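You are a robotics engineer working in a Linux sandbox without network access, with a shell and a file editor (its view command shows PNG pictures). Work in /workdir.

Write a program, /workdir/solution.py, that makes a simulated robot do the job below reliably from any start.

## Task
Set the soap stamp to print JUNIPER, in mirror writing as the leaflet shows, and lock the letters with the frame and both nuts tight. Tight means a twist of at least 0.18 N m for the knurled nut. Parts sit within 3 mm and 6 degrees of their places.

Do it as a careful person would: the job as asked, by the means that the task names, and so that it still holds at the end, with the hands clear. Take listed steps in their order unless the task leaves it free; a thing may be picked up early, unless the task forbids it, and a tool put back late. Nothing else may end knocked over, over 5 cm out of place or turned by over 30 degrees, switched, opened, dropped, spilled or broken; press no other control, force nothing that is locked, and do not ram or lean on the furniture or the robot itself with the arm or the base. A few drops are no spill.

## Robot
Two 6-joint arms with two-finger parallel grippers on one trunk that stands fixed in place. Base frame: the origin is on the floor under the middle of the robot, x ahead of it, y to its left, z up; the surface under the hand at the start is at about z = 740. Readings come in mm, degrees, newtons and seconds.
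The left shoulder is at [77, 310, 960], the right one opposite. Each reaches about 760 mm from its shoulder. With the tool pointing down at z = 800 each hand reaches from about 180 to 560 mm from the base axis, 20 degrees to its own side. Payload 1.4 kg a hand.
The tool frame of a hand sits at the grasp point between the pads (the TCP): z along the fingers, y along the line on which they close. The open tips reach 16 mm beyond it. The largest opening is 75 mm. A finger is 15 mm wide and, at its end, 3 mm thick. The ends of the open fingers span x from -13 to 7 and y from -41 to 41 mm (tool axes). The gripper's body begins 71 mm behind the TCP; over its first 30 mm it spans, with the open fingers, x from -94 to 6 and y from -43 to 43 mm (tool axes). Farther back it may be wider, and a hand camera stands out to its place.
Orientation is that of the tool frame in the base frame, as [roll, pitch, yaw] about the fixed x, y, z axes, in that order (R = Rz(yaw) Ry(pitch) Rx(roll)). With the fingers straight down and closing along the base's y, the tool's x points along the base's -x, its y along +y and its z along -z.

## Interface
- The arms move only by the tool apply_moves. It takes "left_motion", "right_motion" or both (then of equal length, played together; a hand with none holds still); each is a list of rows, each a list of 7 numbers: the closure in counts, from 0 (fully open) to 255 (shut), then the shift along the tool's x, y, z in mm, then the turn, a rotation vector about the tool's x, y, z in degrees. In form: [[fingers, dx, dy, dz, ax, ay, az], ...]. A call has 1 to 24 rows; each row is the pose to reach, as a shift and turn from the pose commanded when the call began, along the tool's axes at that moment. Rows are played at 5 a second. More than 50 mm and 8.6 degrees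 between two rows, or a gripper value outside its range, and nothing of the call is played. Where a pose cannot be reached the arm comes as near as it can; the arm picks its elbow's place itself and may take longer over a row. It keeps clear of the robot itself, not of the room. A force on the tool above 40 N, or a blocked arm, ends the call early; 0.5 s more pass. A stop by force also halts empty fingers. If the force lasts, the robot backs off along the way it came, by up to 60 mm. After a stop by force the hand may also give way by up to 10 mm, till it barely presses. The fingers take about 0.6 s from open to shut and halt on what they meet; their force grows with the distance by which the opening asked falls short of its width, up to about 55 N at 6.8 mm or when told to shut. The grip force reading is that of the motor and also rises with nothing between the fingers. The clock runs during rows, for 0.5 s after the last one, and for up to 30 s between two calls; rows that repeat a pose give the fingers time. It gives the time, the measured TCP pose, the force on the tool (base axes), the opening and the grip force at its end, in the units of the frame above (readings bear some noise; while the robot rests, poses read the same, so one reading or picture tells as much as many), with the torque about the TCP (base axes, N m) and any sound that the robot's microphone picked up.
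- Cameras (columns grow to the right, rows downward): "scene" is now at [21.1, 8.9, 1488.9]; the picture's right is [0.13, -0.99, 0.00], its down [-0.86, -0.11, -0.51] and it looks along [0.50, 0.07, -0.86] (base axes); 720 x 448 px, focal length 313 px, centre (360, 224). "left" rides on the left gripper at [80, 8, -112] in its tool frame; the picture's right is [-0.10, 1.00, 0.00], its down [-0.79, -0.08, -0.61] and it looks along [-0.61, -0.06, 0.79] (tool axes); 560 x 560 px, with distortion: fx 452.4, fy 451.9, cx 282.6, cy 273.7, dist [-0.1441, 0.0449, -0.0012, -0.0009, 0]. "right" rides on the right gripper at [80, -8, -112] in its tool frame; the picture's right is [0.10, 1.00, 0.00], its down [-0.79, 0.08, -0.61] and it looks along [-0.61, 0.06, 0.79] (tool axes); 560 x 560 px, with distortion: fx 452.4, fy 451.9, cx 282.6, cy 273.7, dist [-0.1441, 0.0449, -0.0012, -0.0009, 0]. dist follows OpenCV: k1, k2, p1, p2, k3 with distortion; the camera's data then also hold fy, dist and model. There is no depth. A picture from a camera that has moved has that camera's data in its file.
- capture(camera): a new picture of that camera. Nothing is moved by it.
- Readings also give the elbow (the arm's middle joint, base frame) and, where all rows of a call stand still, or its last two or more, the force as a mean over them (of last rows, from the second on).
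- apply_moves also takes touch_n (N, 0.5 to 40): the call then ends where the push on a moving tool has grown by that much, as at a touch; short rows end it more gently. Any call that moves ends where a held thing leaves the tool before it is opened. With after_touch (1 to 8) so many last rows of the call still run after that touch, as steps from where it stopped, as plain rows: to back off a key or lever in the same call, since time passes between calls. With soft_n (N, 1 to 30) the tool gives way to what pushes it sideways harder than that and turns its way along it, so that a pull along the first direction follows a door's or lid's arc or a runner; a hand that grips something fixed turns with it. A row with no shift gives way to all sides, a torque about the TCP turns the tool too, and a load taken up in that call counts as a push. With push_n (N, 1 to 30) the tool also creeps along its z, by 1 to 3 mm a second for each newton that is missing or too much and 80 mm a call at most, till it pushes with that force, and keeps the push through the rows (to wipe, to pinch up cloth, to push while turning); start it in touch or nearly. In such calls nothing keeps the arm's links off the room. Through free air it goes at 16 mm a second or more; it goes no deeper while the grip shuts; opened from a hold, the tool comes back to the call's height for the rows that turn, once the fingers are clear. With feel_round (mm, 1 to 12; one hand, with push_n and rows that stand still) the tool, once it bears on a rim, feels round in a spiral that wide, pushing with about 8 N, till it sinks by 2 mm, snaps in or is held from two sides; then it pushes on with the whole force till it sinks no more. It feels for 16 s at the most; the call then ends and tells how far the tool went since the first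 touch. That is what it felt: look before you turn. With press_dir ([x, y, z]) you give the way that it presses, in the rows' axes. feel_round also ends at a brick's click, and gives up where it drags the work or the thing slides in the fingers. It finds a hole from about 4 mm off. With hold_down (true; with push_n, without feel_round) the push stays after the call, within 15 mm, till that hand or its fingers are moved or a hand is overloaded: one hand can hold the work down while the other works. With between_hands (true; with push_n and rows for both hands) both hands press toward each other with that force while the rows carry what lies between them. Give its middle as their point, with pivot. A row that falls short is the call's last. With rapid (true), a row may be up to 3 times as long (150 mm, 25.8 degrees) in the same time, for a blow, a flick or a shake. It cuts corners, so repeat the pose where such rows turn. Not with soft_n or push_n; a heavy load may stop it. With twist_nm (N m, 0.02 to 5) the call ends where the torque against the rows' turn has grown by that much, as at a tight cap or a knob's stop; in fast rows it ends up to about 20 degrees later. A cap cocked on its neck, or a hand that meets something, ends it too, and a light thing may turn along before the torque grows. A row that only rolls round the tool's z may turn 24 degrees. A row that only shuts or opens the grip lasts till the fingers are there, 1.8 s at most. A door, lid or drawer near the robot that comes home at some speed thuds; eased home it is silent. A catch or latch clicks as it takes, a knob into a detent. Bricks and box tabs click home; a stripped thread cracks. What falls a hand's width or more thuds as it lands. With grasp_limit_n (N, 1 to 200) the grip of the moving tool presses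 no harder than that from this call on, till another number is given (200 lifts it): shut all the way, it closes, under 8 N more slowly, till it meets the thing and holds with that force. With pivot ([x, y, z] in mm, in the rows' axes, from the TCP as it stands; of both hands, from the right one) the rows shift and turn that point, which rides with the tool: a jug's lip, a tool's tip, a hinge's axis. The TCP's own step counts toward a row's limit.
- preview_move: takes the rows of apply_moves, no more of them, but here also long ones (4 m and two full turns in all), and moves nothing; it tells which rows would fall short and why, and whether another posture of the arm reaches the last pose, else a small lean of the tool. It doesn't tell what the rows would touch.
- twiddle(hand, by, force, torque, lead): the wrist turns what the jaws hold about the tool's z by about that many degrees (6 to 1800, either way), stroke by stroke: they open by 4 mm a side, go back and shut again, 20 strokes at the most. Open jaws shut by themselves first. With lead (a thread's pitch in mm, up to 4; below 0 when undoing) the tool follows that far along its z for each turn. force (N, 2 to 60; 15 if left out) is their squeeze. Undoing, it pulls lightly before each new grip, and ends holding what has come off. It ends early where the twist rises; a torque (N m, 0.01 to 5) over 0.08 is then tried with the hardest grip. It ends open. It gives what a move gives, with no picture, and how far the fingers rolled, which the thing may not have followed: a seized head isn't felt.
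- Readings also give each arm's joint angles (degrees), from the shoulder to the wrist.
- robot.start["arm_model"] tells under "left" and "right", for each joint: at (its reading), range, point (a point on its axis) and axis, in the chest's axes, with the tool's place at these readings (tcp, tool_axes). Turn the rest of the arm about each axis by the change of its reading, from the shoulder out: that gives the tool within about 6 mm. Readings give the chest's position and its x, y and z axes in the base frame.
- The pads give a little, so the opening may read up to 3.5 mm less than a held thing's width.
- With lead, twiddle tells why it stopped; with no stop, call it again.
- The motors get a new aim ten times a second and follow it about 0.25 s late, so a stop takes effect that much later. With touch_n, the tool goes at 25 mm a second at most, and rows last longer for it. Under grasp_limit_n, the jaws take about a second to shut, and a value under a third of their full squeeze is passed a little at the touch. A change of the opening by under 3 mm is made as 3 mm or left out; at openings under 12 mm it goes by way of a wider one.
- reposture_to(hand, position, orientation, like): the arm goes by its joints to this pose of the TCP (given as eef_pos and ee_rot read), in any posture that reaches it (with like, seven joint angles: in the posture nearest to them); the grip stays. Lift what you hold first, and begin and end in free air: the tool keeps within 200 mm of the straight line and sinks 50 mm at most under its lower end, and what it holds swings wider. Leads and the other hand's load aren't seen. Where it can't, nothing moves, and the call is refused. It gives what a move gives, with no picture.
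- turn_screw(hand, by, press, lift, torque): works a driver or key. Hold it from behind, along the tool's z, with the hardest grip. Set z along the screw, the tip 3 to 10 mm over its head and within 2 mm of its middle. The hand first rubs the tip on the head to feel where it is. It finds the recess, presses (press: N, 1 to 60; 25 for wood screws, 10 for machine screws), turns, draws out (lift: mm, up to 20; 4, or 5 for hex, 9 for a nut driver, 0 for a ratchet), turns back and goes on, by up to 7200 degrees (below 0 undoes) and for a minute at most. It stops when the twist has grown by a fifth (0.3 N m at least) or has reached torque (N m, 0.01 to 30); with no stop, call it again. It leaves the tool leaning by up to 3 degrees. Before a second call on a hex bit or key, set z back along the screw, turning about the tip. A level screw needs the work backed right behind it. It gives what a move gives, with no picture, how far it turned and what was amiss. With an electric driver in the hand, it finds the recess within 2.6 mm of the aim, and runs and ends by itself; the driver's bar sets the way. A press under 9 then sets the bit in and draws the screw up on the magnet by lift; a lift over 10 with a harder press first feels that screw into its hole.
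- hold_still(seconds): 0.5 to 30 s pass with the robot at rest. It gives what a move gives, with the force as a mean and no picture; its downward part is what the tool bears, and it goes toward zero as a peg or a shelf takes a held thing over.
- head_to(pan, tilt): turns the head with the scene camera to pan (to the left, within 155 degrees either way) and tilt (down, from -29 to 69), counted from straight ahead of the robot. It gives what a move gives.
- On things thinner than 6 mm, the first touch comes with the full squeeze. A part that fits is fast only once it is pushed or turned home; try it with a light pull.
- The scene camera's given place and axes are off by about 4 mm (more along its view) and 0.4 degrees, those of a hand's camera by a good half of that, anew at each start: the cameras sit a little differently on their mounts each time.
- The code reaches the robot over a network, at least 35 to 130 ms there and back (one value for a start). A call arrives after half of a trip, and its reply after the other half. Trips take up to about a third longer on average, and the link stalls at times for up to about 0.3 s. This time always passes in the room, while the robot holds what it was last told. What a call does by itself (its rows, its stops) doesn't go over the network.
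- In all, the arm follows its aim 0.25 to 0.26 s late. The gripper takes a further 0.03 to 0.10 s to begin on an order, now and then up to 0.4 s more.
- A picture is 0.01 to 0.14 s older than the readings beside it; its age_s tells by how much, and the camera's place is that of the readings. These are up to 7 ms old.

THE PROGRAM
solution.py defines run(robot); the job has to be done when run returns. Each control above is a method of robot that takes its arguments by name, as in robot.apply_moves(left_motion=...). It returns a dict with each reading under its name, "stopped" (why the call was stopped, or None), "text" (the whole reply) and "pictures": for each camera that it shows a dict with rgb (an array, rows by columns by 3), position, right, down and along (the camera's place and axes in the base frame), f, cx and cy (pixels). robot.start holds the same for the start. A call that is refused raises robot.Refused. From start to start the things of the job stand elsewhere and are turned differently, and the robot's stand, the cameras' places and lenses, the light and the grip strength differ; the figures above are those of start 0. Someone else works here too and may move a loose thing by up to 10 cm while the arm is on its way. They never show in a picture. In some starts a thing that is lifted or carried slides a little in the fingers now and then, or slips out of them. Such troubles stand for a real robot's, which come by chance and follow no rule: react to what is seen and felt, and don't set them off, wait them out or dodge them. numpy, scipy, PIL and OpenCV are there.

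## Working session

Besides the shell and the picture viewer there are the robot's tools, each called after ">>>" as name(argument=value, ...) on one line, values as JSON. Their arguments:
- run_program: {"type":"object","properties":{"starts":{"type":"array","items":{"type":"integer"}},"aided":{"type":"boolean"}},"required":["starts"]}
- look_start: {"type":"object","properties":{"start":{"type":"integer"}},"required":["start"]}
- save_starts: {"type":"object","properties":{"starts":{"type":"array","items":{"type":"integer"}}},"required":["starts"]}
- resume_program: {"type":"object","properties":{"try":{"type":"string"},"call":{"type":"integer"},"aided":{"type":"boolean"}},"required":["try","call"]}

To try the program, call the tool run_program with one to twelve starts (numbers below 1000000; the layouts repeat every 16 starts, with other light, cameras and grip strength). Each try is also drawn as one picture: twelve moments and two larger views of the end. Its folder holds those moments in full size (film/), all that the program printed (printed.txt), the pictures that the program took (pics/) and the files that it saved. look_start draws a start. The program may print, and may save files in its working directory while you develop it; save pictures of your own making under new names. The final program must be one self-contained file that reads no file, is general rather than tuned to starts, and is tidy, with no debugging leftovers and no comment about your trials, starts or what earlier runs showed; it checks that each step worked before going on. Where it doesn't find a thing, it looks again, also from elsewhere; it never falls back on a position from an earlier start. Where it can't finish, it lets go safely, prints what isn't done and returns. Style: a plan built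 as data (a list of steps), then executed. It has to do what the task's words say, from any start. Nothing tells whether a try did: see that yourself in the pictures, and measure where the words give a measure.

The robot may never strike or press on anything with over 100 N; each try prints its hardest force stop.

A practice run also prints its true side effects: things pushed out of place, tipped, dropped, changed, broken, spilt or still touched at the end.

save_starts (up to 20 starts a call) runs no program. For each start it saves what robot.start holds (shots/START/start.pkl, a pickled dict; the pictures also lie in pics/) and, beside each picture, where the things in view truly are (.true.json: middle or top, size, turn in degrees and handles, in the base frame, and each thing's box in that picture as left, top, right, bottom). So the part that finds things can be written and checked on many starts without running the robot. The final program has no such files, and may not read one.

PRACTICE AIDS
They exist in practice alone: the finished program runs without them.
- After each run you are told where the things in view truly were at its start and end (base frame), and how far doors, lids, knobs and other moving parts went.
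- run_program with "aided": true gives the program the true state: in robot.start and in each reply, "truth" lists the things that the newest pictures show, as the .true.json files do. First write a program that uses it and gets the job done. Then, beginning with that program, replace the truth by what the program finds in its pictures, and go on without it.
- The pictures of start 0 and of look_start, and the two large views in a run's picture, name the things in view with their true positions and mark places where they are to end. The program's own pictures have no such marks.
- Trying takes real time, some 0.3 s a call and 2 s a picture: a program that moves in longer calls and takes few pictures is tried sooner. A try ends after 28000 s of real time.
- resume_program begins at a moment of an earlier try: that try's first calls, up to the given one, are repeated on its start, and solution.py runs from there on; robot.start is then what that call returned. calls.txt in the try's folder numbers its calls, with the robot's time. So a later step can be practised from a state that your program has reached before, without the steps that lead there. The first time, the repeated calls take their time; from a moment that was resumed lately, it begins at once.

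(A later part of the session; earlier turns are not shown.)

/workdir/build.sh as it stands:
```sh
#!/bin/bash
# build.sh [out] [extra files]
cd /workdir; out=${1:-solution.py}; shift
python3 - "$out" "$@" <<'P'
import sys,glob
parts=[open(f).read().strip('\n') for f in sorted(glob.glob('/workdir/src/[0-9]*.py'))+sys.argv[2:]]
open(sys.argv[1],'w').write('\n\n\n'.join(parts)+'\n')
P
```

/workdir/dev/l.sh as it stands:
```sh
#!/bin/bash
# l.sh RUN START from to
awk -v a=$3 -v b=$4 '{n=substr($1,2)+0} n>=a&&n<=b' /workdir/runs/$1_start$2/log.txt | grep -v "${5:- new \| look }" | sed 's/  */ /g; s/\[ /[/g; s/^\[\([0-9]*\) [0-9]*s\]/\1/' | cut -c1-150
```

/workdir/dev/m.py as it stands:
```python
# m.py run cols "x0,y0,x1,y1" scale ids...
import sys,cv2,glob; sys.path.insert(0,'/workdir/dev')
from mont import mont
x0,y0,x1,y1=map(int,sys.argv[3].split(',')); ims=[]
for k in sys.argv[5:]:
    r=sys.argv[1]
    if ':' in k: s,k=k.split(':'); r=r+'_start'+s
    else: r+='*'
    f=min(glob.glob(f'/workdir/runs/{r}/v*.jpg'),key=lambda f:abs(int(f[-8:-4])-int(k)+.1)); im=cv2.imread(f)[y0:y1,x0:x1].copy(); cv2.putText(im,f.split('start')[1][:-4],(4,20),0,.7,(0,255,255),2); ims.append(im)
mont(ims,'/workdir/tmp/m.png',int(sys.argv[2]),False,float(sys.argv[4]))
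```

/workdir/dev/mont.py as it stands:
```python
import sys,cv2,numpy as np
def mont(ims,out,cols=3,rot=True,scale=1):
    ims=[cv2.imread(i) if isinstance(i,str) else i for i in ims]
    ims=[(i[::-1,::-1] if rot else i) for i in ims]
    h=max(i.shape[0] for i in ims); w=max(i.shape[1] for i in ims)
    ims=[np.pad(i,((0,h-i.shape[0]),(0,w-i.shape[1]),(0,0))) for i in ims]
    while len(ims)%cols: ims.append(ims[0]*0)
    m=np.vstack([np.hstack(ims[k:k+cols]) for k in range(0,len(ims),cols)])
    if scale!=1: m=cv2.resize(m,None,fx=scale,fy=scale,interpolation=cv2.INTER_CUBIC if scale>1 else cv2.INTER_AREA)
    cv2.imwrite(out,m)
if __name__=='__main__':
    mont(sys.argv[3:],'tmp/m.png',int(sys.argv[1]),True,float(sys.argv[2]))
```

```bash
cd /workdir && cat src/70_planning.py src/75_lookout.py
```

```text
# ---------------------------------------------------------------------------------------------------- planning

def blindness(tools):
    """What it costs that the hand camera sees the work from low down."""
    return 6 * np.maximum(0, .75 - tools[..., 2, :3] @ unit(origin(CAMERA_MOUNT['left']) * (1, 0, 1) - PINCH)) ** 2


class Grasps:
    """The ways to hold a part: each pinch point and closing direction (rows) at each tilt of the tool (columns).

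    A part that is set down askew by up to `slack` degrees about the closing direction falls into place.
    """

    STEP = 7.5

    def __init__(self, shape, families):
        rows = [(point, facing @ turn('z', flip), width, slack) for points, facing, width, slack in families
                for point in points for flip in (0, 180)]
        tilts = turn('y', np.arange(0, 360, self.STEP)) @ DOWN @ shift(*-PINCH)
        self.tools = np.array([shift(*point) @ facing @ tilts for point, facing, _, _ in rows])
        self.widths, self.slack = np.array([row[2:] for row in rows]).T
        pad = grid(np.arange(-28.5, 6, 1.5), [0], np.arange(-9, 16, 1.5))
        pad = pad[pad[:, 0] > np.interp(pad[:, 2], [FINGER[1][0], FINGER[0][0]], [FINGER[1][1], FINGER[0][1]])]
        self.costs = np.zeros(self.tools.shape[:2])
        for row, (tools, width) in enumerate(zip(self.tools, self.widths)):
            area = (shape.distance(act(tools, pad + (0, width / 2 - .5, 0))) < 0).sum(1) * 1.5 ** 2
            fouls = shape.distance(act(tools, pad + (0, width / 2 + 2.7, 0))).min(1) < 2.6
            self.costs[row] = np.where(fouls | (area < 24), np.inf, (50 / (area + 1)) ** 2)


GRASPS = {LETTER: Grasps(LETTER, [(grid([-7.5, -5.5, -3.5, 0, 3.5, 5.5, 7.5], [0], [14.5, 17]), np.eye(4), 18, 15),
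                                  (grid([-7.5, -3.5, 3.5, 7.5], [0], [20]), np.eye(4), 18, 15),
                                  (grid([0], [-5, 0, 5], [9, 16]), turn('z', 90), 12, 23)]),
          NUT: Grasps(NUT, [(grid([0], [0], [9.5, 12, 15, 18]), np.eye(4), 2 * NUT_RADIUS, 15),
                            (grid([0], [0], [NUT_HEIGHT / 2]), turn('x', 90), NUT_HEIGHT, 15)]),
          FRAME: Grasps(FRAME, [(grid([-20, 0, 20], [0], [6, 8]), np.eye(4), 36, 0)])}
ASKEW = np.concatenate([turn(axis, [-14, -7, 7, 14]) for axis in 'xyz'])
FINGER_ROOM, MOVE_COST, ASKEW_COST = 12, 4, 1.5


@dataclass
class Move:
    """One pick: the tool's pose in the part's frame, and the part's next pose unless it goes straight to its place."""
    side: str
    grasp: np.ndarray
    width: float
    stopover: np.ndarray = None


def twins(shape, T):
    """The poses that serve as well as T."""
    return T @ turn('z', np.arange(0, 360, {LETTER: 360, FRAME: 180, NUT: 15}[shape]))


class Planner:
    """Chooses grasps, places to regrasp, points of view and ways through the air.

    A grasp that has failed is fined, along with those like it, so that it is not tried for ever.
    """

    def __init__(self, world):
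        self.world, self.calibration = world, world.calibration
        self.fines, self.chosen = {}, None

    def blame_last_grasp(self):
        if self.chosen:
            (shape, arm, row, column), self.chosen = self.chosen, None
            axes = GRASPS[shape].tools[..., :3, :3]
            fines = self.fines.setdefault(shape, np.zeros((2,) + axes.shape[:2]))
            fines[arm] += .7 * np.exp(-6 * ((axes - axes[row, column]) ** 2).sum((2, 3)))

    def free_spots(self, thing):
        """The roomiest spot on each third of the board."""
        spots = []
        for third in np.split(np.linspace(-165, 165, 33), 3):
            places = act(self.world.board, grid(third, np.linspace(-36, 36, 7), [BOARD_TOP]))
            gaps = [other.shape.distance(act(inv(other.pose), places + (0, 0, 8))) for other in self.world.things
                    if other is not thing]
            gaps.append(FRAME.distance(act(shift(0, -31, -BOARD_TOP) @ inv(self.world.board), places)) + 5)
            spots.append(places[np.argmax(np.minimum(np.min(gaps, 0), 55) - .03 * norm(places - places.mean(0), axis=1))])
        return np.array(spots)

    def stopovers(self, thing):
        """Groups of like poses in which the part can be set down to take it anew."""
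        shape, headings = thing.shape, turn('z', np.arange(0, 360, 30))
        lying = headings @ turn('y', 90)
        if shape is LETTER:
            ways = np.r_[headings, lying, lying @ turn('z', 180), pairs(headings, turn('x', [-101, 101]))]
            groups = ways[tilt_of(ways) < (95 if 30 < tilt_of(thing.pose) < 95 else tilt_of(thing.pose) + 10), None]
        else:
            groups = [headings] + [T @ turn('z', [0, 180]) for T in lying]
        return [np.array([shift(*spot - (*act(T, shape.middle)[:2], act(T, shape.corners())[:, 2].min())) @ T
                          for T in group]) for spot in self.free_spots(thing) for group in groups]

    def posture_costs(self, shape, poses):
        """The cost of each grasp (last two axes) with each arm at each pose of the part, obstacles aside."""
        grasps = GRASPS[shape]
        steepness = -np.einsum('nk,rck->nrc', poses[:, 2, :3], grasps.tools[..., :3, 2])
        n, row, column = np.nonzero((steepness > .62) & np.isfinite(grasps.costs))
        tools = poses[n] @ grasps.tools[row, column]
        costs = np.full((len(poses), 2) + grasps.costs.shape, np.inf, np.float32)
        for k, side in enumerate(SIDES):
            costs[n, k, row, column] = (self.calibration.strain(side, tools) + grasps.costs[row, column]
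                                        + 1 - steepness[n, row, column] + 4 * tools[:, 2, 1] ** 2 + blindness(tools))
        costs += self.fines.get(shape, 0)
        return costs

    def crowding(self, thing, tools, width, least=1.2):
        """What it costs that the hand comes near other things at these poses."""
        gaps = self.world.clearance(act(tools, hand_points(width, width + FINGER_ROOM)), thing)
        return np.where(gaps > least, 7 / np.maximum(gaps, 1) ** 2, np.inf)

    def grasp_costs(self, thing, poses):
        grasps, costs = GRASPS[thing.shape], self.posture_costs(thing.shape, poses)
        for width in set(grasps.widths):
            n, row, column = np.nonzero(np.isfinite(costs).any(1) & (grasps.widths == width)[:, None])
            costs[n, :, row, column] += self.crowding(thing, poses[n] @ grasps.tools[row, column], width)[:, None]
        return costs

    def first_move(self, thing, goals=None):
        """The first move of the cheapest chain of picks that brings the part to one of the goal poses, if it has any.

        Where there is little room, the part is gripped askew; the pads square it up. Gives None if there is no way.
        """
        grasps, starts = GRASPS[thing.shape], twins(thing.shape, thing.pose)
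        first = self.grasp_costs(thing, starts)
        if first.min() > 2 * ASKEW_COST and thing.shape is not FRAME:
            askew = pairs(about(thing.centre, ASKEW), starts[:12:2])
            starts, first = np.r_[starts, askew], np.r_[first, self.grasp_costs(thing, askew) + ASKEW_COST]
        last = np.zeros(first.shape[1:]) if goals is None else self.grasp_costs(thing, goals).min(0)
        if thing.shape is LETTER and goals is not None:
            last += 4 * blindness(goals[0] @ grasps.tools)
            last[:, grasps.widths < 18] = np.inf

        def move(onward):
            n, arm, row, column = np.unravel_index(np.argmin(first + onward), first.shape)
            grasp, self.chosen = inv(thing.pose) @ starts[n] @ grasps.tools[row, column], (thing.shape, arm, row, column)
            return Move(list(SIDES)[arm], grasp, grasps.widths[row]), (arm, row, column)

        direct = (first + last).min()
        if np.isinf(first.min() + last.min()) or (thing.shape is FRAME and np.isinf(direct)):
            return None
        if thing.shape is FRAME or direct <= first.min() + last.min() + MOVE_COST:
            return move(last)[0]

        groups = self.stopovers(thing)
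        poses, bounds = np.concatenate(groups), np.cumsum([0] + [len(group) for group in groups])
        costs = self.posture_costs(thing.shape, poses)
        checked = np.zeros((len(poses), len(grasps.widths)), bool)
        slips = range(-3, 4)
        fines = [np.where(abs(k) * Grasps.STEP <= grasps.slack, (k * Grasps.STEP / grasps.slack) ** 2, np.inf)[:, None]
                 for k in slips]
        while True:
            held = np.minimum.reduceat(costs, bounds[:-1])
            onward, totals = [last], []
            for _ in range(3):
                totals.append(held + (held + onward[-1]).min((1, 2, 3), keepdims=True) + MOVE_COST)
                best = totals[-1].min(0)
                onward.append(np.min([last] + [np.roll(best, -k, -1) + fine for k, fine in zip(slips, fines)], 0))
            if np.isinf((first + onward[-1]).min()):
                return None
            result, (arm, row, column) = move(onward[-1])
            used = []
            while onward.pop()[arm, row, column] < last[arm, row, column]:
                columns = (column + np.array(slips)) % grasps.costs.shape[1]
                options = totals.pop()[:, arm, row, columns] + [fine[row, 0] for fine in fines]
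                group, slip = np.unravel_index(options.argmin(), options.shape)
                members = costs[bounds[group]:bounds[group + 1]]
                n = bounds[group] + members[:, arm, row, columns[slip]].argmin()
                if not used:
                    result.stopover = poses[n]
                used.append((n, row))
                n, arm, row, column = np.unravel_index((members + onward[-1]).argmin(), members.shape)
                used.append((bounds[group] + n, row))
            if all(checked[use] for use in used):
                return result
            for n, row in used:
                if not checked[n, row]:
                    columns = np.isfinite(costs[n, :, row]).any(0)
                    fine = self.crowding(thing, poses[n] @ grasps.tools[row, columns], grasps.widths[row])
                    costs[n, :, row][:, columns] += fine
                    checked[n, row] = True

    def placing_costs(self, arm, poses):
        """What it costs to bring the held thing to each of these poses, as it now sits in the fingers."""
        tools = poses @ inv(arm.held)
        costs = self.calibration.strain(arm.side, tools)
        usable = np.isfinite(costs)
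        costs[usable] += self.crowding(arm.load, tools[usable], round(arm.width), .2)
        return costs

    def resting_pose(self, arm, wanted):
        """The pose most like the wanted one in which the held thing can be let go."""
        shape = arm.load.shape
        rests = np.concatenate(self.stopovers(arm.load))
        drops, tilts = grid([0, 4, 10], np.arange(-40, 41, 5)).T
        poses = rests[:, None] @ inv(arm.held) @ about(act(arm.held, shape.middle), turn('y', tilts)) @ arm.held
        poses = shift(z=TABLE_Z + BOARD_TOP + drops - act(poses, shape.corners())[..., 2].min(2)) @ poses
        costs = (2 * drops + (tilts / 12) ** 2 + 10 * norm((poses - wanted)[..., :3, :3], axis=(2, 3))
                 + norm(origin(poses - wanted), axis=2) / 50).ravel()
        poses = poses.reshape(-1, 4, 4)
        for some in np.array_split(np.argsort(costs), 40):
            totals = costs[some] + self.placing_costs(arm, poses[some])
            if np.isfinite(totals.min()):
                return poses[some[totals.argmin()]]
        raise Setback('there is no place to set it down')

    def in_the_way(self, holder):
        """The things on the table that the holder would run into on its way to this pose."""
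        return [thing for thing in self.world.things if act(inv(self.world.board), thing.centre)[1] > BOARD_HALF[1] - 10
                and (abs(act(inv(holder), thing.centre)[:2]) < HOLDER_HALF + 21).all()]

    def nearer_holder(self):
        """The holder's pose, as little as can be toward the robot, in which the whole row is within easy reach."""
        world, grasps, options = self.world, GRASPS[LETTER], []
        beside_row = ((act(grasps.tools, (6, 0, 16))[..., 0] < 4) & (grasps.tools[..., 0, 0] > .5)
                      & (grasps.widths == 18)[:, None])
        for way, yaw in grid(np.linspace(0, 42, 7), [0, -3, 3, -6, 6, -10, 10, -15, 15, -20, 20]):
            if abs(yaw) <= way / 2:
                T = shift(-way) @ world.holder @ turn('z', yaw)
                costs = self.posture_costs(LETTER, T @ shift([-37, 37], 0, POCKET_FLOOR))[..., beside_row]
                nudge = max(0, BOARD_HALF[1] + 2 - act(inv(world.board) @ T, HOLDER.corners())[:, 1].min())
                trouble = .6 + way / 60 + abs(yaw) / 40 + nudge / 10 + .5 * len(self.in_the_way(T)) if way else 0
                options.append((min(20, costs.min((1, 2)).max()) + trouble, T))
        return min(options, key=lambda option: option[0])[1]

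    def costs_around(self, point, width, thing=None):
        """Tool poses that pinch something round at this point, by tilt and clockwise heading, and their cost by arm."""
        tools = (shift(*point) @ turn('z', np.arange(360, -360, -Grasps.STEP))
                 @ turn('y', np.arange(-6, 7) * Grasps.STEP)[:, None] @ DOWN @ shift(*-PINCH))
        costs = self.crowding(thing, tools, width, 2) + 1 + tools[..., 2, 2]
        return tools, {side: costs + self.calibration.strain(side, tools) for side in SIDES}

    def stud_grasp(self, point):
        """An arm and the tool's pose to take a stud at this point."""
        tools, costs = self.costs_around(point, 12)
        side = min(SIDES, key=lambda side: costs[side].min())
        if np.isinf(costs[side].min()):
            raise Setback('the holder is out of reach')
        return side, tools.reshape(-1, 4, 4)[costs[side].argmin()]

    def stroke(self, nut):
        """An arm, and the tool's poses relative to the nut's foot, for a long and easy clockwise turn of a nut."""
        seat = np.r_[origin(nut.pose)[:2], TABLE_Z + FRAME_TOP]
        tools, costs = self.costs_around(seat + (0, 0, 16.5), 2 * NUT_RADIUS, nut)
        options = []
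        for side, count in itertools.product(SIDES, (7, 13, 19, 25)):
            gains = sliding_window_view(4 - costs[side] - (180 - tilt_of(tools)) / 30, count, 1).sum(2)
            tilt, first = np.unravel_index(gains.argmax(), gains.shape)
            options.append((gains.max(), side, shift(*-seat) @ tools[tilt, first:first + count]))
        gain, side, grasps = max(options, key=lambda option: option[0])
        if np.isinf(gain):
            raise Setback('the nut is out of reach')
        return side, grasps

    def way(self, arm, goal):
        """Joint angles of a low but clear way to the goal angles, if need be by way of a posture high up."""
        with contextlib.suppress(Setback):
            return self.direct_way(arm, arm.q, goal)
        high = np.r_[(arm.q[0] + goal[0]) / 2, PARKED[1:5], (arm.q[5] + goal[5]) / 2]
        return self.direct_way(arm, arm.q, high) + self.direct_way(arm, high, goal)

    def direct_way(self, arm, start, goal):
        points, load = hand_points(round(arm.width)), arm.load
        if load:
            points = np.vstack([points, act(arm.held, load.shape.edges[:, :3])])
        ends = [self.calibration.arm_pose(arm.side, q) for q in (start, goal)]
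        for level in TABLE_Z + np.array([65, 80, 100, 130, 170, 220]):
            raised = [shift(z=max(0, level - T[2, 3])) @ T for T in ends]
            a, b = (arm.angles(T) for T in raised)
            count = 3 + int(max(norm(origin(raised[0] - raised[1])) / 10, abs(a - b).max() / 2.3))
            swung = np.array([tool_pose(arm.side, q) for q in np.linspace(a, b, count)])
            detour = np.linspace(origin(swung[0]), origin(swung[-1]), count) - origin(swung)
            for straightened in [(1, 1, 1), (0, 0, 1), (0, 0, 0)]:
                path = joint_angles(arm.side, pose(place=detour * straightened) @ swung)
                if ((path > np.minimum(JOINT_LOW, start) - 1) & (path < np.maximum(JOINT_HIGH, start) + 1)).all():
                    tools = np.array([self.calibration.arm_pose(arm.side, q) for q in path])
                    gaps = self.world.clearance(act(tools, points), load)
                    if gaps.min() > (9 if level < TABLE_Z + 100 else min(9, gaps[0] - 1, gaps[-1] - 1)):
                        return (arm.line([ends[0], raised[0]], 12) + list(path[::-3][::-1])
                                + arm.line([raised[1], ends[1]], 10))
        raise Setback('there is no clear way')

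    def viewpoints(self, side, targets, distance):
        """Reachable tool poses from which the hand camera sees one of the targets above its fingers."""
        attitudes = pairs(pairs(turn('z', np.arange(0, 360, 22.5)), turn('x', [-20, 0, 20])),
                          turn('y', [-25, -10, 5, 20, 35]) @ DOWN)
        spot = origin(CAMERA_MOUNT[side]) + distance * unit(np.array([-.38, 0, 1]))
        tools = pairs(pose(place=targets), attitudes) @ shift(*-spot)
        q = self.calibration.rough_angles(side, tools)
        keep = (self.calibration.strain(side, tools) < 1.5) & (q[:, 2] > JOINT_LOW[2] + 10)
        keep[keep] = self.world.clearance(act(tools[keep], hand_points(FULL_WIDTH)[::5]), enough=22) > 20
        return tools[keep], q[keep]
# ----------------------------------------------------------------------------------------------------- looking

WORK_AREA = grid(np.arange(-260, 261, 20), np.arange(-100, 141, 20), [15])


class Lookout:
    """Moves the cameras about and keeps the world up to date. `view` is the latest one from a hand."""

    def __init__(self, robot):
        self.robot, self.world = robot, World()
        self.calibration, self.planner = self.world.calibration, Planner(self.world)
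        self.arms = {side: Arm(robot, side, self.calibration) for side in SIDES}
        self.shots, self.view, self.chance = [], None, np.random.default_rng(0)

    def go(self, arm, q):
        """Takes one arm to these joint angles, with the other one out of the way."""
        for other in self.arms.values():
            if other is not arm:
                self.park(other)
        arm.follow(self.planner.way(arm, q))

    def park(self, arm):
        if abs(arm.q - PARKED).max() > 5:
            arm.follow(self.planner.way(arm, PARKED))

    def overview(self):
        """Finds the board, the holder and the frame with the head's camera."""
        world, calibration = self.world, self.calibration
        for arm in self.arms.values():
            arm.reposture(PARKED) if arm.tool[2, 3] > 900 else self.park(arm)
        for head in [None, (0, 62), (20, 56), (-15, 56), (10, 68)]:
            if head:
                self.robot.head_to(pan=head[0], tilt=head[1])
            view = View(self.robot.capture(camera='scene')['pictures']['scene'])
            stated, view.pose = view.pose, calibration.camera_pose('scene', view.pose)
            for shape, colour in [(BOARD, 'wood'), (HOLDER, 'red')]:
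                match = world.find_large(view, shape, colour, TABLE_Z)
                if match is None:
                    break
                with world.riding_along():
                    calibration.set_landmark(shape, match.pose)
                    calibration.see_landmark(view, view.free, 'scene', stated, shape)
                view.pose = calibration.camera_pose('scene', stated)
            else:
                world.find_frame(view)
                return
        raise Setback('the board and the holder are not in sight')

    def place_picture(self, picture, side, q, width):
        """The view in a hand's picture, placed by the landmarks in it."""
        view, calibration = View(picture), self.calibration
        if width > FULL_WIDTH - 1:
            calibration.see_fingers(view, side, FULL_WIDTH)
        view.pose = calibration.camera_pose(side, q)
        hide_gripper(view, calibration.arm_pose(side, q), width)
        seated = [frame for frame in self.world.all(FRAME) if frame.base is HOLDER]
        free = self.world.unhidden(view, [thing for thing in self.world.things if thing not in seated])
        calibration.loosen(HOLDER, .08, .04)
        calibration.fade(calibration.PARTS[FRAME][3:], .95)
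        with self.world.riding_along():
            shapes = [FRAME, FRAMED_HOLDER, BOARD] if seated else [HOLDER, BOARD]
            view.landmarks = calibration.see_landmarks(view, free, side, q, shapes)
        return view

    def look(self, arm):
        """Takes a picture, and a second one with less trust in the arm's readings if no landmark fits the first."""
        for second in (False, True):
            if second:
                arm.read(self.robot.hold_still(seconds=1))
                self.calibration.doubt(.05)
            shot = self.robot.capture(camera=arm.side)['pictures'][arm.side], arm.side, arm.q, arm.width
            self.view = self.place_picture(*shot)
            if max((match.edges for match in self.view.landmarks.values() if match.shown > .08), default=1) > .4:
                break
        self.shots = self.shots[-11:] + [shot]
        arm.update_load()
        return self.view

    def look_at(self, points, weights, distance, sides=SIDES, liking=None):
        """Looks from a new angle at as many of the points as can be; `liking` rates the camera's places."""
        targets = points[self.chance.choice(len(points), min(12, len(points)), False, weights / sum(weights))]
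        options = []
        for side in sides:
            tools, q = self.planner.viewpoints(side, targets, distance)
            cameras = tools @ CAMERA_MOUNT[side]
            x, y, depth = np.moveaxis(act(inv(cameras), points), -1, 0)
            shown = (abs(x) < np.where(y < -.13 * depth, .55, .18) * depth) & (abs(y / depth + .15) < .4) & (depth < 430)
            novelty = np.min([norm(q - shot[2], axis=1) for shot in self.shots if shot[1] == side]
                             + [np.full(len(q), 60)], 0)
            effort = 600 + abs(q - self.arms[side].q).sum(1) + 150 * self.calibration.strain(side, tools)
            gain = shown @ weights * novelty / effort * (liking(origin(cameras)) if liking else 1)
            options += [(gain[k], side, q[k]) for k in np.argsort(-gain)[:1]]
        if not options:
            raise Setback('there is no point of view within reach')
        _, side, q = max(options, key=lambda option: option[0])
        self.go(self.arms[side], q)
        self.arms[side].set_fingers(FULL_WIDTH)
        return self.look(self.arms[side])

    def survey(self):
        """Shows each hand the board from several sides, which tells its errors, and notes what lies about."""
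        self.overview()
        weights = np.where((abs(WORK_AREA[:, :2] - (0, 30)) < (200, 110)).all(1), 1, .5)
        for side in SIDES:
            weights = weights ** .3
            for _ in range(4):
                self.calibration.doubt(.05)
                points = act(self.world.board, WORK_AREA)
                view = self.look_at(points, weights, 310, [side], lambda cameras: cameras[:, 2] - TABLE_Z)
                weights = weights * np.where(view.shows(points), .4, 1)
        for last in (False, True):
            self.calibration.doubt(0 if last else .05)
            for shot in self.shots[-8:]:
                self.calibration.travelled(shot[1], np.full(6, 90))
                view = self.place_picture(*shot)
                if last:
                    self.world.notice(view)
        for side in SIDES:
            self.calibration.travelled(side, np.full(6, 90))

    def search(self, find, name):
        """Looks about till `find` gives a thing."""
        weights = np.ones(len(WORK_AREA))
        for distance in [310, 310, 280, 280, 250, 250, 220, 220, 220, 220]:
            if find():
                break
            points = act(self.world.board, WORK_AREA)
            view = self.look_at(points, weights, distance)
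            self.world.notice(view)
            weights = weights * np.where(view.shows(points), .15, 1)
        if not find():
            raise Setback(f'{name} is not in sight')
        return find()

    def examine(self, thing):
        def shows_faces(cameras):
            toward = unit(act(inv(thing.pose), cameras) - thing.shape.middle)
            return (.1 + np.minimum(abs(toward[:, 1]), .7) + np.clip(toward[:, 2], 0, .7)) ** 3

        distance = 290 if thing.shape is FRAME else 205
        self.world.notice(self.look_at(thing.centre[None], np.ones(1), distance, liking=shows_faces))

    def identified(self, char):
        """The block with this letter, looked at till it is sure which one it is and which way it faces."""
        for _ in range(10):
            doubtful = self.search(lambda: self.world.block(char), f'letter {char}')[1]
            if doubtful is None:
                break
            self.examine(doubtful)
        return self.search(lambda: self.world.block(char), f'letter {char}')[0]
```

```bash
cd /workdir && cat dev/rv.py; cat src/50_world.py; ls runs/027_start15 | tail -22; dev/l.sh 027 15 420 456 zzz
```

```text
# replay helpers
import os; os.environ['OPENBLAS_NUM_THREADS']='1'
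from sol import *
import pickle,glob,sys,time
from mont import mont
np.set_printoptions(suppress=True,precision=2,linewidth=170)
S={'letter':LETTER,'nut':NUT,'frame':FRAME,'board':BOARD,'holder':HOLDER}
def calls(run): return [int(f[-8:-4]) for f in sorted(glob.glob(f'/workdir/runs/{run}/s[0-9]*.pkl'))]
def load(run,c,place=True):
    d=pickle.load(open(f'/workdir/runs/{run}/s{c:04d}.pkl','rb')); w=World(); n=len(d['mean']); w.calibration.mean[:n],w.calibration.spread[:n,:n]=d['mean'],d['spread']
    if int(run[:3])<27:
        for k in (0,26): w.calibration.mean[k+6]-=4*w.calibration.mean[k+3]
    w.things=[Thing(S[a],b,sc,e,S[f]) for a,b,sc,e,f in d['things']]; pic,side,q,width=d['shot']
    f=sorted([x for x in glob.glob(f'/workdir/runs/{run}/pics/*.png') if 'scene' not in x and '/000_' not in x],key=lambda x:int(x.split('/')[-1].split('_')[0]))[calls(run).index(c)]; assert side in f; pic['rgb']=cv2.imread(f)[:,:,::-1].copy()
    L=Job.__new__(Job); L.world=w; L.calibration=w.calibration; L.planner=Planner(w); d['job']=L
    v=L.place_picture(pic,side,q,width) if place else None
    d['side']=side; d['tool']=w.calibration.arm_pose(side,q); a=d['arms'][side]; d['load']=None if a[5] is None else w.things[a[5]]; d['held']=a[6]
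    return w,v,d
def crop(v,p,r=45,items=(),k=3):
    u=v.project(p).round().astype(int); im=cv2.resize(cv2.getRectSubPix(v.rgb[:,:,::-1].copy(),(2*r+1,2*r+1),tuple(u.astype(float))),None,fx=k,fy=k,interpolation=cv2.INTER_CUBIC)
    for n,(sh,T) in enumerate(items):
        P=sh.outline(origin(inv(T)@v.pose)[None])[0]
        for a,b in zip(*[(v.project(act(T,P[:,:3]+s*P[:,3:]*.25))-u+r+.5)*k-.5 for s in(-1,1)]): cv2.line(im,tuple((a*16).astype(int)),tuple((b*16).astype(int)),[(0,255,0),(255,0,255),(255,255,0)][n%3],1,cv2.LINE_AA,4)
    return im
# ------------------------------------------------------------------------------------------------------- world

def sphere(step):
    """Rotations that turn each of many directions of a part upward."""
    return np.array([turn('y', tilt) @ turn('z', spin) for tilt in np.arange(0, 181, step)
                     for spin in np.linspace(0, 180, max(1, round(180 / step * math.sin(math.radians(tilt)))), False)])


GRAZE = 2.0  # the board counts as that much lower, since a fingertip may graze it
HEADINGS = turn('z', np.arange(0, 360, 12))
RESTING = {LETTER: np.r_[pairs(HEADINGS[:15], [np.eye(4), DOWN]), pairs(HEADINGS, [turn('y', 90), turn('x', 101)])],
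           NUT: np.r_[turn('y', [0, 180]), HEADINGS @ turn('y', 90)]}
ANY_WAY = {LETTER: pairs(HEADINGS, np.r_[sphere(22.5), pairs(turn('y', [16, 28]), HEADINGS[:15])]), NUT: inv(np.r_[sphere(15), sphere(15) @ turn('z', 180)])}


@dataclass(eq=False)
class Thing:
    """A letter block, a nut or the frame, as last seen. It is `missed` if the last look did not confirm it."""
    shape: Shape
    pose: np.ndarray
    score: float = 0
    evidence: np.ndarray = field(default_factory=lambda: np.zeros((len(ALPHABET), 2)))
    base: Shape = BOARD
    missed: bool = False

    @property
    def centre(self):
        return act(self.pose, self.shape.middle)

    def moved_to(self, T):
        """Takes the new pose, of its look-alikes the one that is nearest to the old."""
        twins = T @ turn('z', np.arange(0, 360, 2 if self.shape is NUT else 180))
        self.pose = twins[np.argmax((twins[:, :3, :3] * self.pose[:3, :3]).sum((1, 2)))]


def convincing(shape, match):
    colours = match.colours
    if shape is LETTER:
        return match.edges > .42 and colours['brass'] > .2 and match.score > 90 * match.shown
    if shape is NUT:
        return (match.edges > .35 and colours['grey'] > .4 and match.score > 70 * match.shown
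                or match.edges > .58 and match.score > 40 * match.shown)
    return match.edges > .45 and colours['blue'] > .6


class World:
    """What is known of the table, and the means to find things in a picture."""

    def __init__(self):
        self.calibration = Calibration()
        self.things = []

    @property
    def board(self):
        return self.calibration.landmark(BOARD)

    @property
    def holder(self):
        return self.calibration.landmark(HOLDER)

    def all(self, shape):
        return [thing for thing in self.things if thing.shape is shape]

    @contextlib.contextmanager
    def riding_along(self):
        """Keeps the things in their places relative to the board or the holder while those are placed anew."""
        before = {shape: inv(self.calibration.landmark(shape)) for shape in (BOARD, HOLDER)}
        yield
        for thing in self.things:
            thing.pose = self.calibration.landmark(thing.base) @ before[thing.base] @ thing.pose

    def forget(self, thing):
        self.things = [other for other in self.things if other is not thing]

    def loose(self, shape):
        """Those that are not yet in their places, the clearest first."""
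        return sorted((thing for thing in self.all(shape) if thing.base is BOARD), key=lambda thing: -thing.score)

    def block(self, char):
        """The likeliest block with this letter, and a block that needs a closer look to be sure of that, if any."""
        blocks, column = self.all(LETTER), ALPHABET.index(char)
        scores = np.array([thing.evidence.max(1) - np.median(thing.evidence.max(1)) for thing in blocks]
                          + [np.zeros(len(ALPHABET))] * (len(ALPHABET) - len(blocks)))

        def assigned():
            rows, columns = linear_sum_assignment(scores, maximize=True)
            return rows[columns == column][0], scores[rows, columns].sum()

        row, total = assigned()
        if row >= len(blocks):
            return None
        thing, scores[row, column] = blocks[row], -100
        rival, second = assigned()
        facing = thing.evidence[column] @ (1, -1)
        if facing < 0:
            thing.pose, thing.evidence = thing.pose @ turn('z', 180), thing.evidence[:, ::-1]
        if abs(facing) < .25 and char not in REVERSIBLE:
            return thing, thing
        if total - second < .5:
            return thing, min([thing] + blocks[rival:rival + 1], key=lambda block: block.evidence.max())
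        return thing, None

    def in_work_area(self, points):
        local = act(inv(self.board), points)
        return (abs(local[..., 0]) < 330) & (local[..., 1] > -112) & (local[..., 1] < 162)

    def levels_under(self, point):
        """The heights of the surfaces on which a thing about here can rest."""
        def over(T, half, margin):
            return (abs(act(inv(T), point)[:2]) < np.add(half, margin)).all()

        levels = [0.] * (not over(self.board, BOARD_HALF, 0)) + [BOARD_TOP] * int(over(self.board, BOARD_HALF, 6))
        return TABLE_Z + np.array(levels + [POCKET_FLOOR, HOLDER_TOP] * int(over(self.holder, HOLDER_HALF, 4)))

    def clearance(self, points, ignored=None, enough=12):
        """For each cloud in a stack of point clouds, its distance from everything but the ignored thing."""
        gaps = np.minimum(points[..., 2] - TABLE_Z, enough)
        solids = [(ROBOT, np.eye(4)), (LEAFLET, self.board @ LEAFLET_ON_BOARD), (SIDELINES, self.board),
                  (BOARD, self.board @ shift(z=-GRAZE)), (HOLDER, self.holder)]
        for shape, T in solids + [(thing.shape, thing.pose) for thing in self.things if thing is not ignored]:
            corners = act(T, shape.corners())
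            near = points[..., 2] < corners[:, 2].max() + enough
            near[near] = ((points[near] > corners.min(0) - enough) & (points[near] < corners.max(0) + enough)).all(-1)
            if near.any():
                gaps[near] = np.minimum(gaps[near], shape.distance(act(inv(T), points[near])))
        return gaps.min(-1)

    def unhidden(self, view, things):
        free = view.free
        for thing in things:
            free = view.covered(free, act(thing.pose, thing.shape.corners()))
        return free

    def find_large(self, view, shape, colour, level):
        """The board, the holder or the frame, by a patch of its colour."""
        patch = view.colours[colour] * view.free - view.colours['brass'] > .4
        count, labels, stats, centres = cv2.connectedComponentsWithStats(patch.astype(np.uint8), connectivity=4)
        spot = shape.paints[colour][:, :3].mean(0)
        least = {BOARD: 15000, HOLDER: 150, FRAME: 1000}[shape]
        matches = []
        for label in range(1, count):
            place = view.on_level(centres[label], level + spot[2])
            area = stats[label, cv2.CC_STAT_AREA] * (norm(place - origin(view.pose)) / view.focal) ** 2
            if least < area < 20 * least and norm(place[:2]) < 900 and (shape is BOARD or self.in_work_area(place)):
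                guesses = shift(*place) @ turn('z', np.arange(-180, 180 if shape is HOLDER else 0, 3)) @ shift(*-spot)
                for seen in search(view, view.free, shape, inv(view.pose) @ guesses, 35, 2):
                    T = self.lowered(view, shape, view.pose @ seen, level)
                    matches.append(refine(view, view.free, shape, T, [10, 10, 1, .1, .1, 5]))
        return max((m for m in matches if m.edges > .3 and m.colours[colour] > .5), key=lambda m: m.score, default=None)

    def find_frame(self, view):
        if not self.all(FRAME):
            match = self.find_large(view, FRAME, 'blue', TABLE_Z + RAIL_TOP)
            if match and match.shown > .7:
                self.things.append(Thing(FRAME, match.pose))

    @staticmethod
    def lowered(view, shape, T, level):
        """The pose T, slid along the line of sight till the part's underside is at that level."""
        centre = act(T, shape.middle)
        height = centre[2] - act(T, shape.corners())[:, 2].min()
        return shift(*view.on_level(view.project(centre), level + height) - centre) @ T

    def fits(self, view, free, shape, centre, reach, attitudes, spreads):
        """Refined poses from the few most promising of these attitudes."""
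        guesses, starts = shift(*centre) @ attitudes @ shift(*-shape.middle), []
        for T in view.pose @ search(view, free, shape, inv(view.pose) @ guesses, reach, 30):
            if len(starts) < 4 and not any(alike(shape, T, other, 4, 15) for other in starts):
                starts.append(T)
        return [refine(view, free, shape, self.lowered(view, shape, T, level), spreads)
                for T in starts for level in self.levels_under(act(T, shape.middle))]

    def sight(self, view, free, shape, centre, reach):
        """The likeliest pose of a small part that is seen about where `centre` is."""
        def best(matches):
            leaders = sorted(matches, key=lambda m: -m.score)[:3]
            for match in leaders if shape is LETTER else []:
                match.score += 25 * read_letter(view, free, match.pose).max()
            return max(leaders, key=lambda m: m.score)

        flat = best(self.fits(view, free, shape, centre, reach, RESTING[shape], [5, 5, .6, .4, .4, 8]))
        from_edge = (abs(act(inv(self.board) @ flat.pose, shape.middle)[:2]) - BOARD_HALF).max()
        if flat.score < 40 or flat.edges > .7 and abs(from_edge) > 15:
            return flat
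        leaning = best(self.fits(view, free, shape, centre, reach, ANY_WAY[shape], [5, 5, 3, 8, 8, 10]))
        return leaning if leaning.score > flat.score + 12 else flat

    def interest(self, view, shape):
        """A map of the picture that is high where such a part may be."""
        if shape is LETTER:
            return view.colours['brass']
        off_board = view.covered(np.ones_like(view.free), act(self.board, BOARD.corners()[1:8:2]), 1)
        grey = view.colours['grey']
        edges = np.hypot(*view.grain) - np.hypot(*(blur(image, 10) for image in view.grain))
        return grey * np.maximum(1 - off_board, 2 * np.maximum(edges, 0))

    def detect(self, view, shape, known):
        """All parts of that shape in the picture, other than the known things."""
        found = []
        free = view.covered(self.unhidden(view, known), act(self.holder, HOLDER.corners()) * (shape is NUT))
        corners = act(self.board, grid([-330, 330], [-112, 162], [0, 12]))
        left = self.interest(view, shape) * (1 - view.covered(np.ones_like(free), corners))
        for _ in range(12 if shape is LETTER else 5):
            scale = view.focal / (view.pose[2, 3] - TABLE_Z)
            heat = blur(left * cv2.erode(free, np.ones((5, 5), np.uint8)), 6 * scale)
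            pixel = np.array(cv2.minMaxLoc(heat)[3], float)
            if heat.max() < (.3 if shape is LETTER else .25):
                break
            centre = view.on_level(pixel, TABLE_Z + 16)
            match = self.sight(view, free, shape, centre, 9 if shape is LETTER else 14)
            centre = act(match.pose, shape.middle)
            if convincing(shape, match) and self.in_work_area(centre):
                found.append(match)
                free = view.covered(free, act(match.pose, shape.corners()))
            left = cv2.circle(left, tuple(pixel.astype(int)), round(11 * scale), 0, -1)
        return found

    def revisit(self, view, thing):
        """Places a thing anew if the picture shows its place well, and forgets it when it is missed a second time."""
        shape, free = thing.shape, self.unhidden(view, [other for other in self.things if other is not thing])
        far = norm(thing.centre - origin(view.pose))
        if far > 450 or judge(view, free, shape, thing.pose).shown < (.4 if shape is FRAME else .7):
            return
        if shape is FRAME:
            match = sight_frame(view, free, thing.pose)
        else:
            match = refine(view, free, shape, thing.pose, [3, 3, .3, .3, .3, 5])
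            if match.edges < .68 or match.score < .8 * thing.score or not thing.score:
                match = max(match, self.sight(view, free, shape, thing.centre, 10), key=lambda m: m.score)
        if not convincing(shape, match):
            if thing.missed or match.score < 20:
                self.forget(thing)
            thing.missed = True
        elif alike(shape, match.pose, thing.pose, 10, 15) or match.score > .75 * thing.score:
            thing.moved_to(match.pose)
            thing.score, thing.missed = match.score, False
            if shape is LETTER:
                thing.evidence = thing.evidence + read_letter(view, free, thing.pose)
        else:
            thing.score, thing.missed = .75 * thing.score, True

    def notice(self, view, held=None):
        """Brings all loose things in the picture up to date."""
        for thing in self.things:
            if thing.base is BOARD and thing is not held:
                self.revisit(view, thing)
        self.find_frame(view)
        for shape in (LETTER, NUT):
            for match in self.detect(view, shape, self.things):
                thing = Thing(shape, match.pose, match.score)
                if match.shown > .8 and all(norm(thing.centre - other.centre) > 11 for other in self.all(shape)):
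                    if shape is LETTER:
                        thing.evidence = read_letter(view, view.free, thing.pose)
                    self.things.append(thing)


def alike(shape, A, B, mm, degrees):
    """Whether two poses of a part look the same to within these bounds."""
    agree = (A[:3, :3] * B[:3, :3]).sum(0)
    return (norm(act(A, shape.middle) - act(B, shape.middle)) < mm
            and min(agree[2], 1 if shape is NUT else abs(agree[0])) > math.cos(math.radians(degrees)))


def squared(shape, T, direction):
    """The pose T, turned about the part's middle till its nearest face lies square to the direction."""
    normal = direction @ T[:3, :3]
    face = normal * ((1, 1, 0) if shape is NUT and abs(normal[2]) < .7 else abs(normal) == abs(normal).max())
    return about(act(T, shape.middle), swing(T[:3, :3] @ face, direction)) @ T


def clamped(shape, held):
    """The pose in the tool's frame that a part takes when the pads centre it and square it up."""
    held = squared(shape, held, (0, 1, 0))
    across = act(held, shape.corners())[:, 1]
    return shift(y=-(across.min() + across.max()) / 2) @ held


def sight_frame(view, free, T):
    """The best match of the frame near the pose T: lying as it did, or else at any height and slant."""
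    def best(guesses, spreads):
        starts = view.pose @ search(view, free, FRAME, inv(view.pose) @ guesses, 12, 3)
        return max((refine(view, free, FRAME, start, spreads) for start in starts), key=lambda match: match.score)

    headings = T @ turn('z', np.arange(-6, 7, 1.5))
    same = best(headings, [5, 5, 4, .5, .5, 4])
    if same.edges > .7:
        return same
    slants = pairs(pairs(shift(z=np.arange(-15, 16, 5)), turn('y', np.arange(-9, 10, 4.5))), turn('x', [-20, 0, 20]))
    other = best(pairs(headings[::2], slants), [5, 5, 5, 10, 4, 4])
    return other if other.score > 1.1 * same.score else same


def sight_in_hand(view, shape, tool, held):
    """The best match of a held part, which may have slid and turned between the pads."""
    def fitted(T):
        return refine(view, view.free, shape, tool @ clamped(shape, inv(tool) @ T), [1.2, .4, 1.2, .6, 4, .6], tool)

    def merit(match):
        return match.score * match.edges

    best = fitted(tool @ held)
    for angles, reach in [(np.arange(-40, 41, 2.5), 7), (np.arange(0, 360, 4), 15)]:
        slips = inv(view.pose) @ tool @ about(PINCH, turn('y', angles)) @ held
        other = max((fitted(view.pose @ seen) for seen in search(view, view.free, shape, slips, reach, 3)),
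                    key=merit)
        best = other if merit(other) > 1.12 * merit(best) else best
        if best.edges > .55:
            break
    return best


def hide_gripper(view, tool, width):
    for side in (-1, 1):
        for lower, upper in itertools.pairwise(finger_sections(width, side)):
            view.free = view.covered(view.free, act(tool, lower + upper), 3)
    view.free = view.covered(view.free, act(tool, grid([-94, 6], [-width / 2 - 34, width / 2 + 34], [-57, -80])), 3)
    view.free[round(view.project(act(tool, (6, 0, -70)))[1]):] = 0
v0307.jpg
v0311.jpg
v0315.jpg
v0320.jpg
v0322.jpg
v0326.jpg
v0329.jpg
v0330.jpg
v0334.jpg
v0339.jpg
v0341.jpg
v0345.jpg
v0349.jpg
v0353.jpg
v0425.jpg
v0428.jpg
v0432.jpg
v0434.jpg
v0437.jpg
v0441.jpg
v0445.jpg
v0450.jpg
425 nut offset -0.1 true: d[-2.7 -0.8 1.8] z778 yaw85.0 tilt0
425 RUN DOWN -1 [('type hol', [466.0, 220.0, 760.0], -91.0, 0)]
428 look 428 left [(0.16, 0.27), (0.52, 0.81), (0.91, 0.59)] [358.1 199.5 -89.9 463.3 219.7 -91.6]
437 look 437 left [(0.4, 0.15), (0.34, 0.67), (0.92, 0.91)] [358. 199. -90. 463.4 219.2 -91.4]
437 new P [366.1 496.5 756.7] tilt 42 score 102
437 new nut [465.8 374.5 747.9] tilt 180 score 80
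437 new nut [491.5 318.7 751.3] tilt 165 score 65
437 pick nut [465.8 374.5 747.9] tilt 180 left blind 1.0 [0. -0. 9.5] 25.4 lean 37 [369.9 345.1 760.5 69.3 69.3 -69.3]
445 look 445 left [(0.69, 0.6), (0.77, 0.81), (0.39, 0.74)] [358.4 200. -90. 464.2 220.1 -91.5]
445 lost nut [466.3 375.4 747.9]
445 new nut [457.4 345.4 748.4] tilt 177 score 98
445 PICK FAILED 74.8
445 pick nut [457.4 345.4 748.4] tilt 177 left blind 0.9 [0. -0. 9.5] 25.4 lean 35 [358.4 346.1 760.5 69.3 -69.3 69.3]
450 lost P [367. 497.4 756.7]
453 picked 23.2
453 SETBACK there is no place to set it down
453 PRINT start the second nut: there is no place to set it down
455 SETBACK there is no place to set it down
455 PRINT start the second nut: there is no place to set it down
```

```bash
cd /workdir && ./build.sh dev/sol.py && python3 dev/m.py 027 3 0,0,1120,1000 .5 15:434 15:437 15:441 15:445 15:450 15:428
```

```text
(no output)
```

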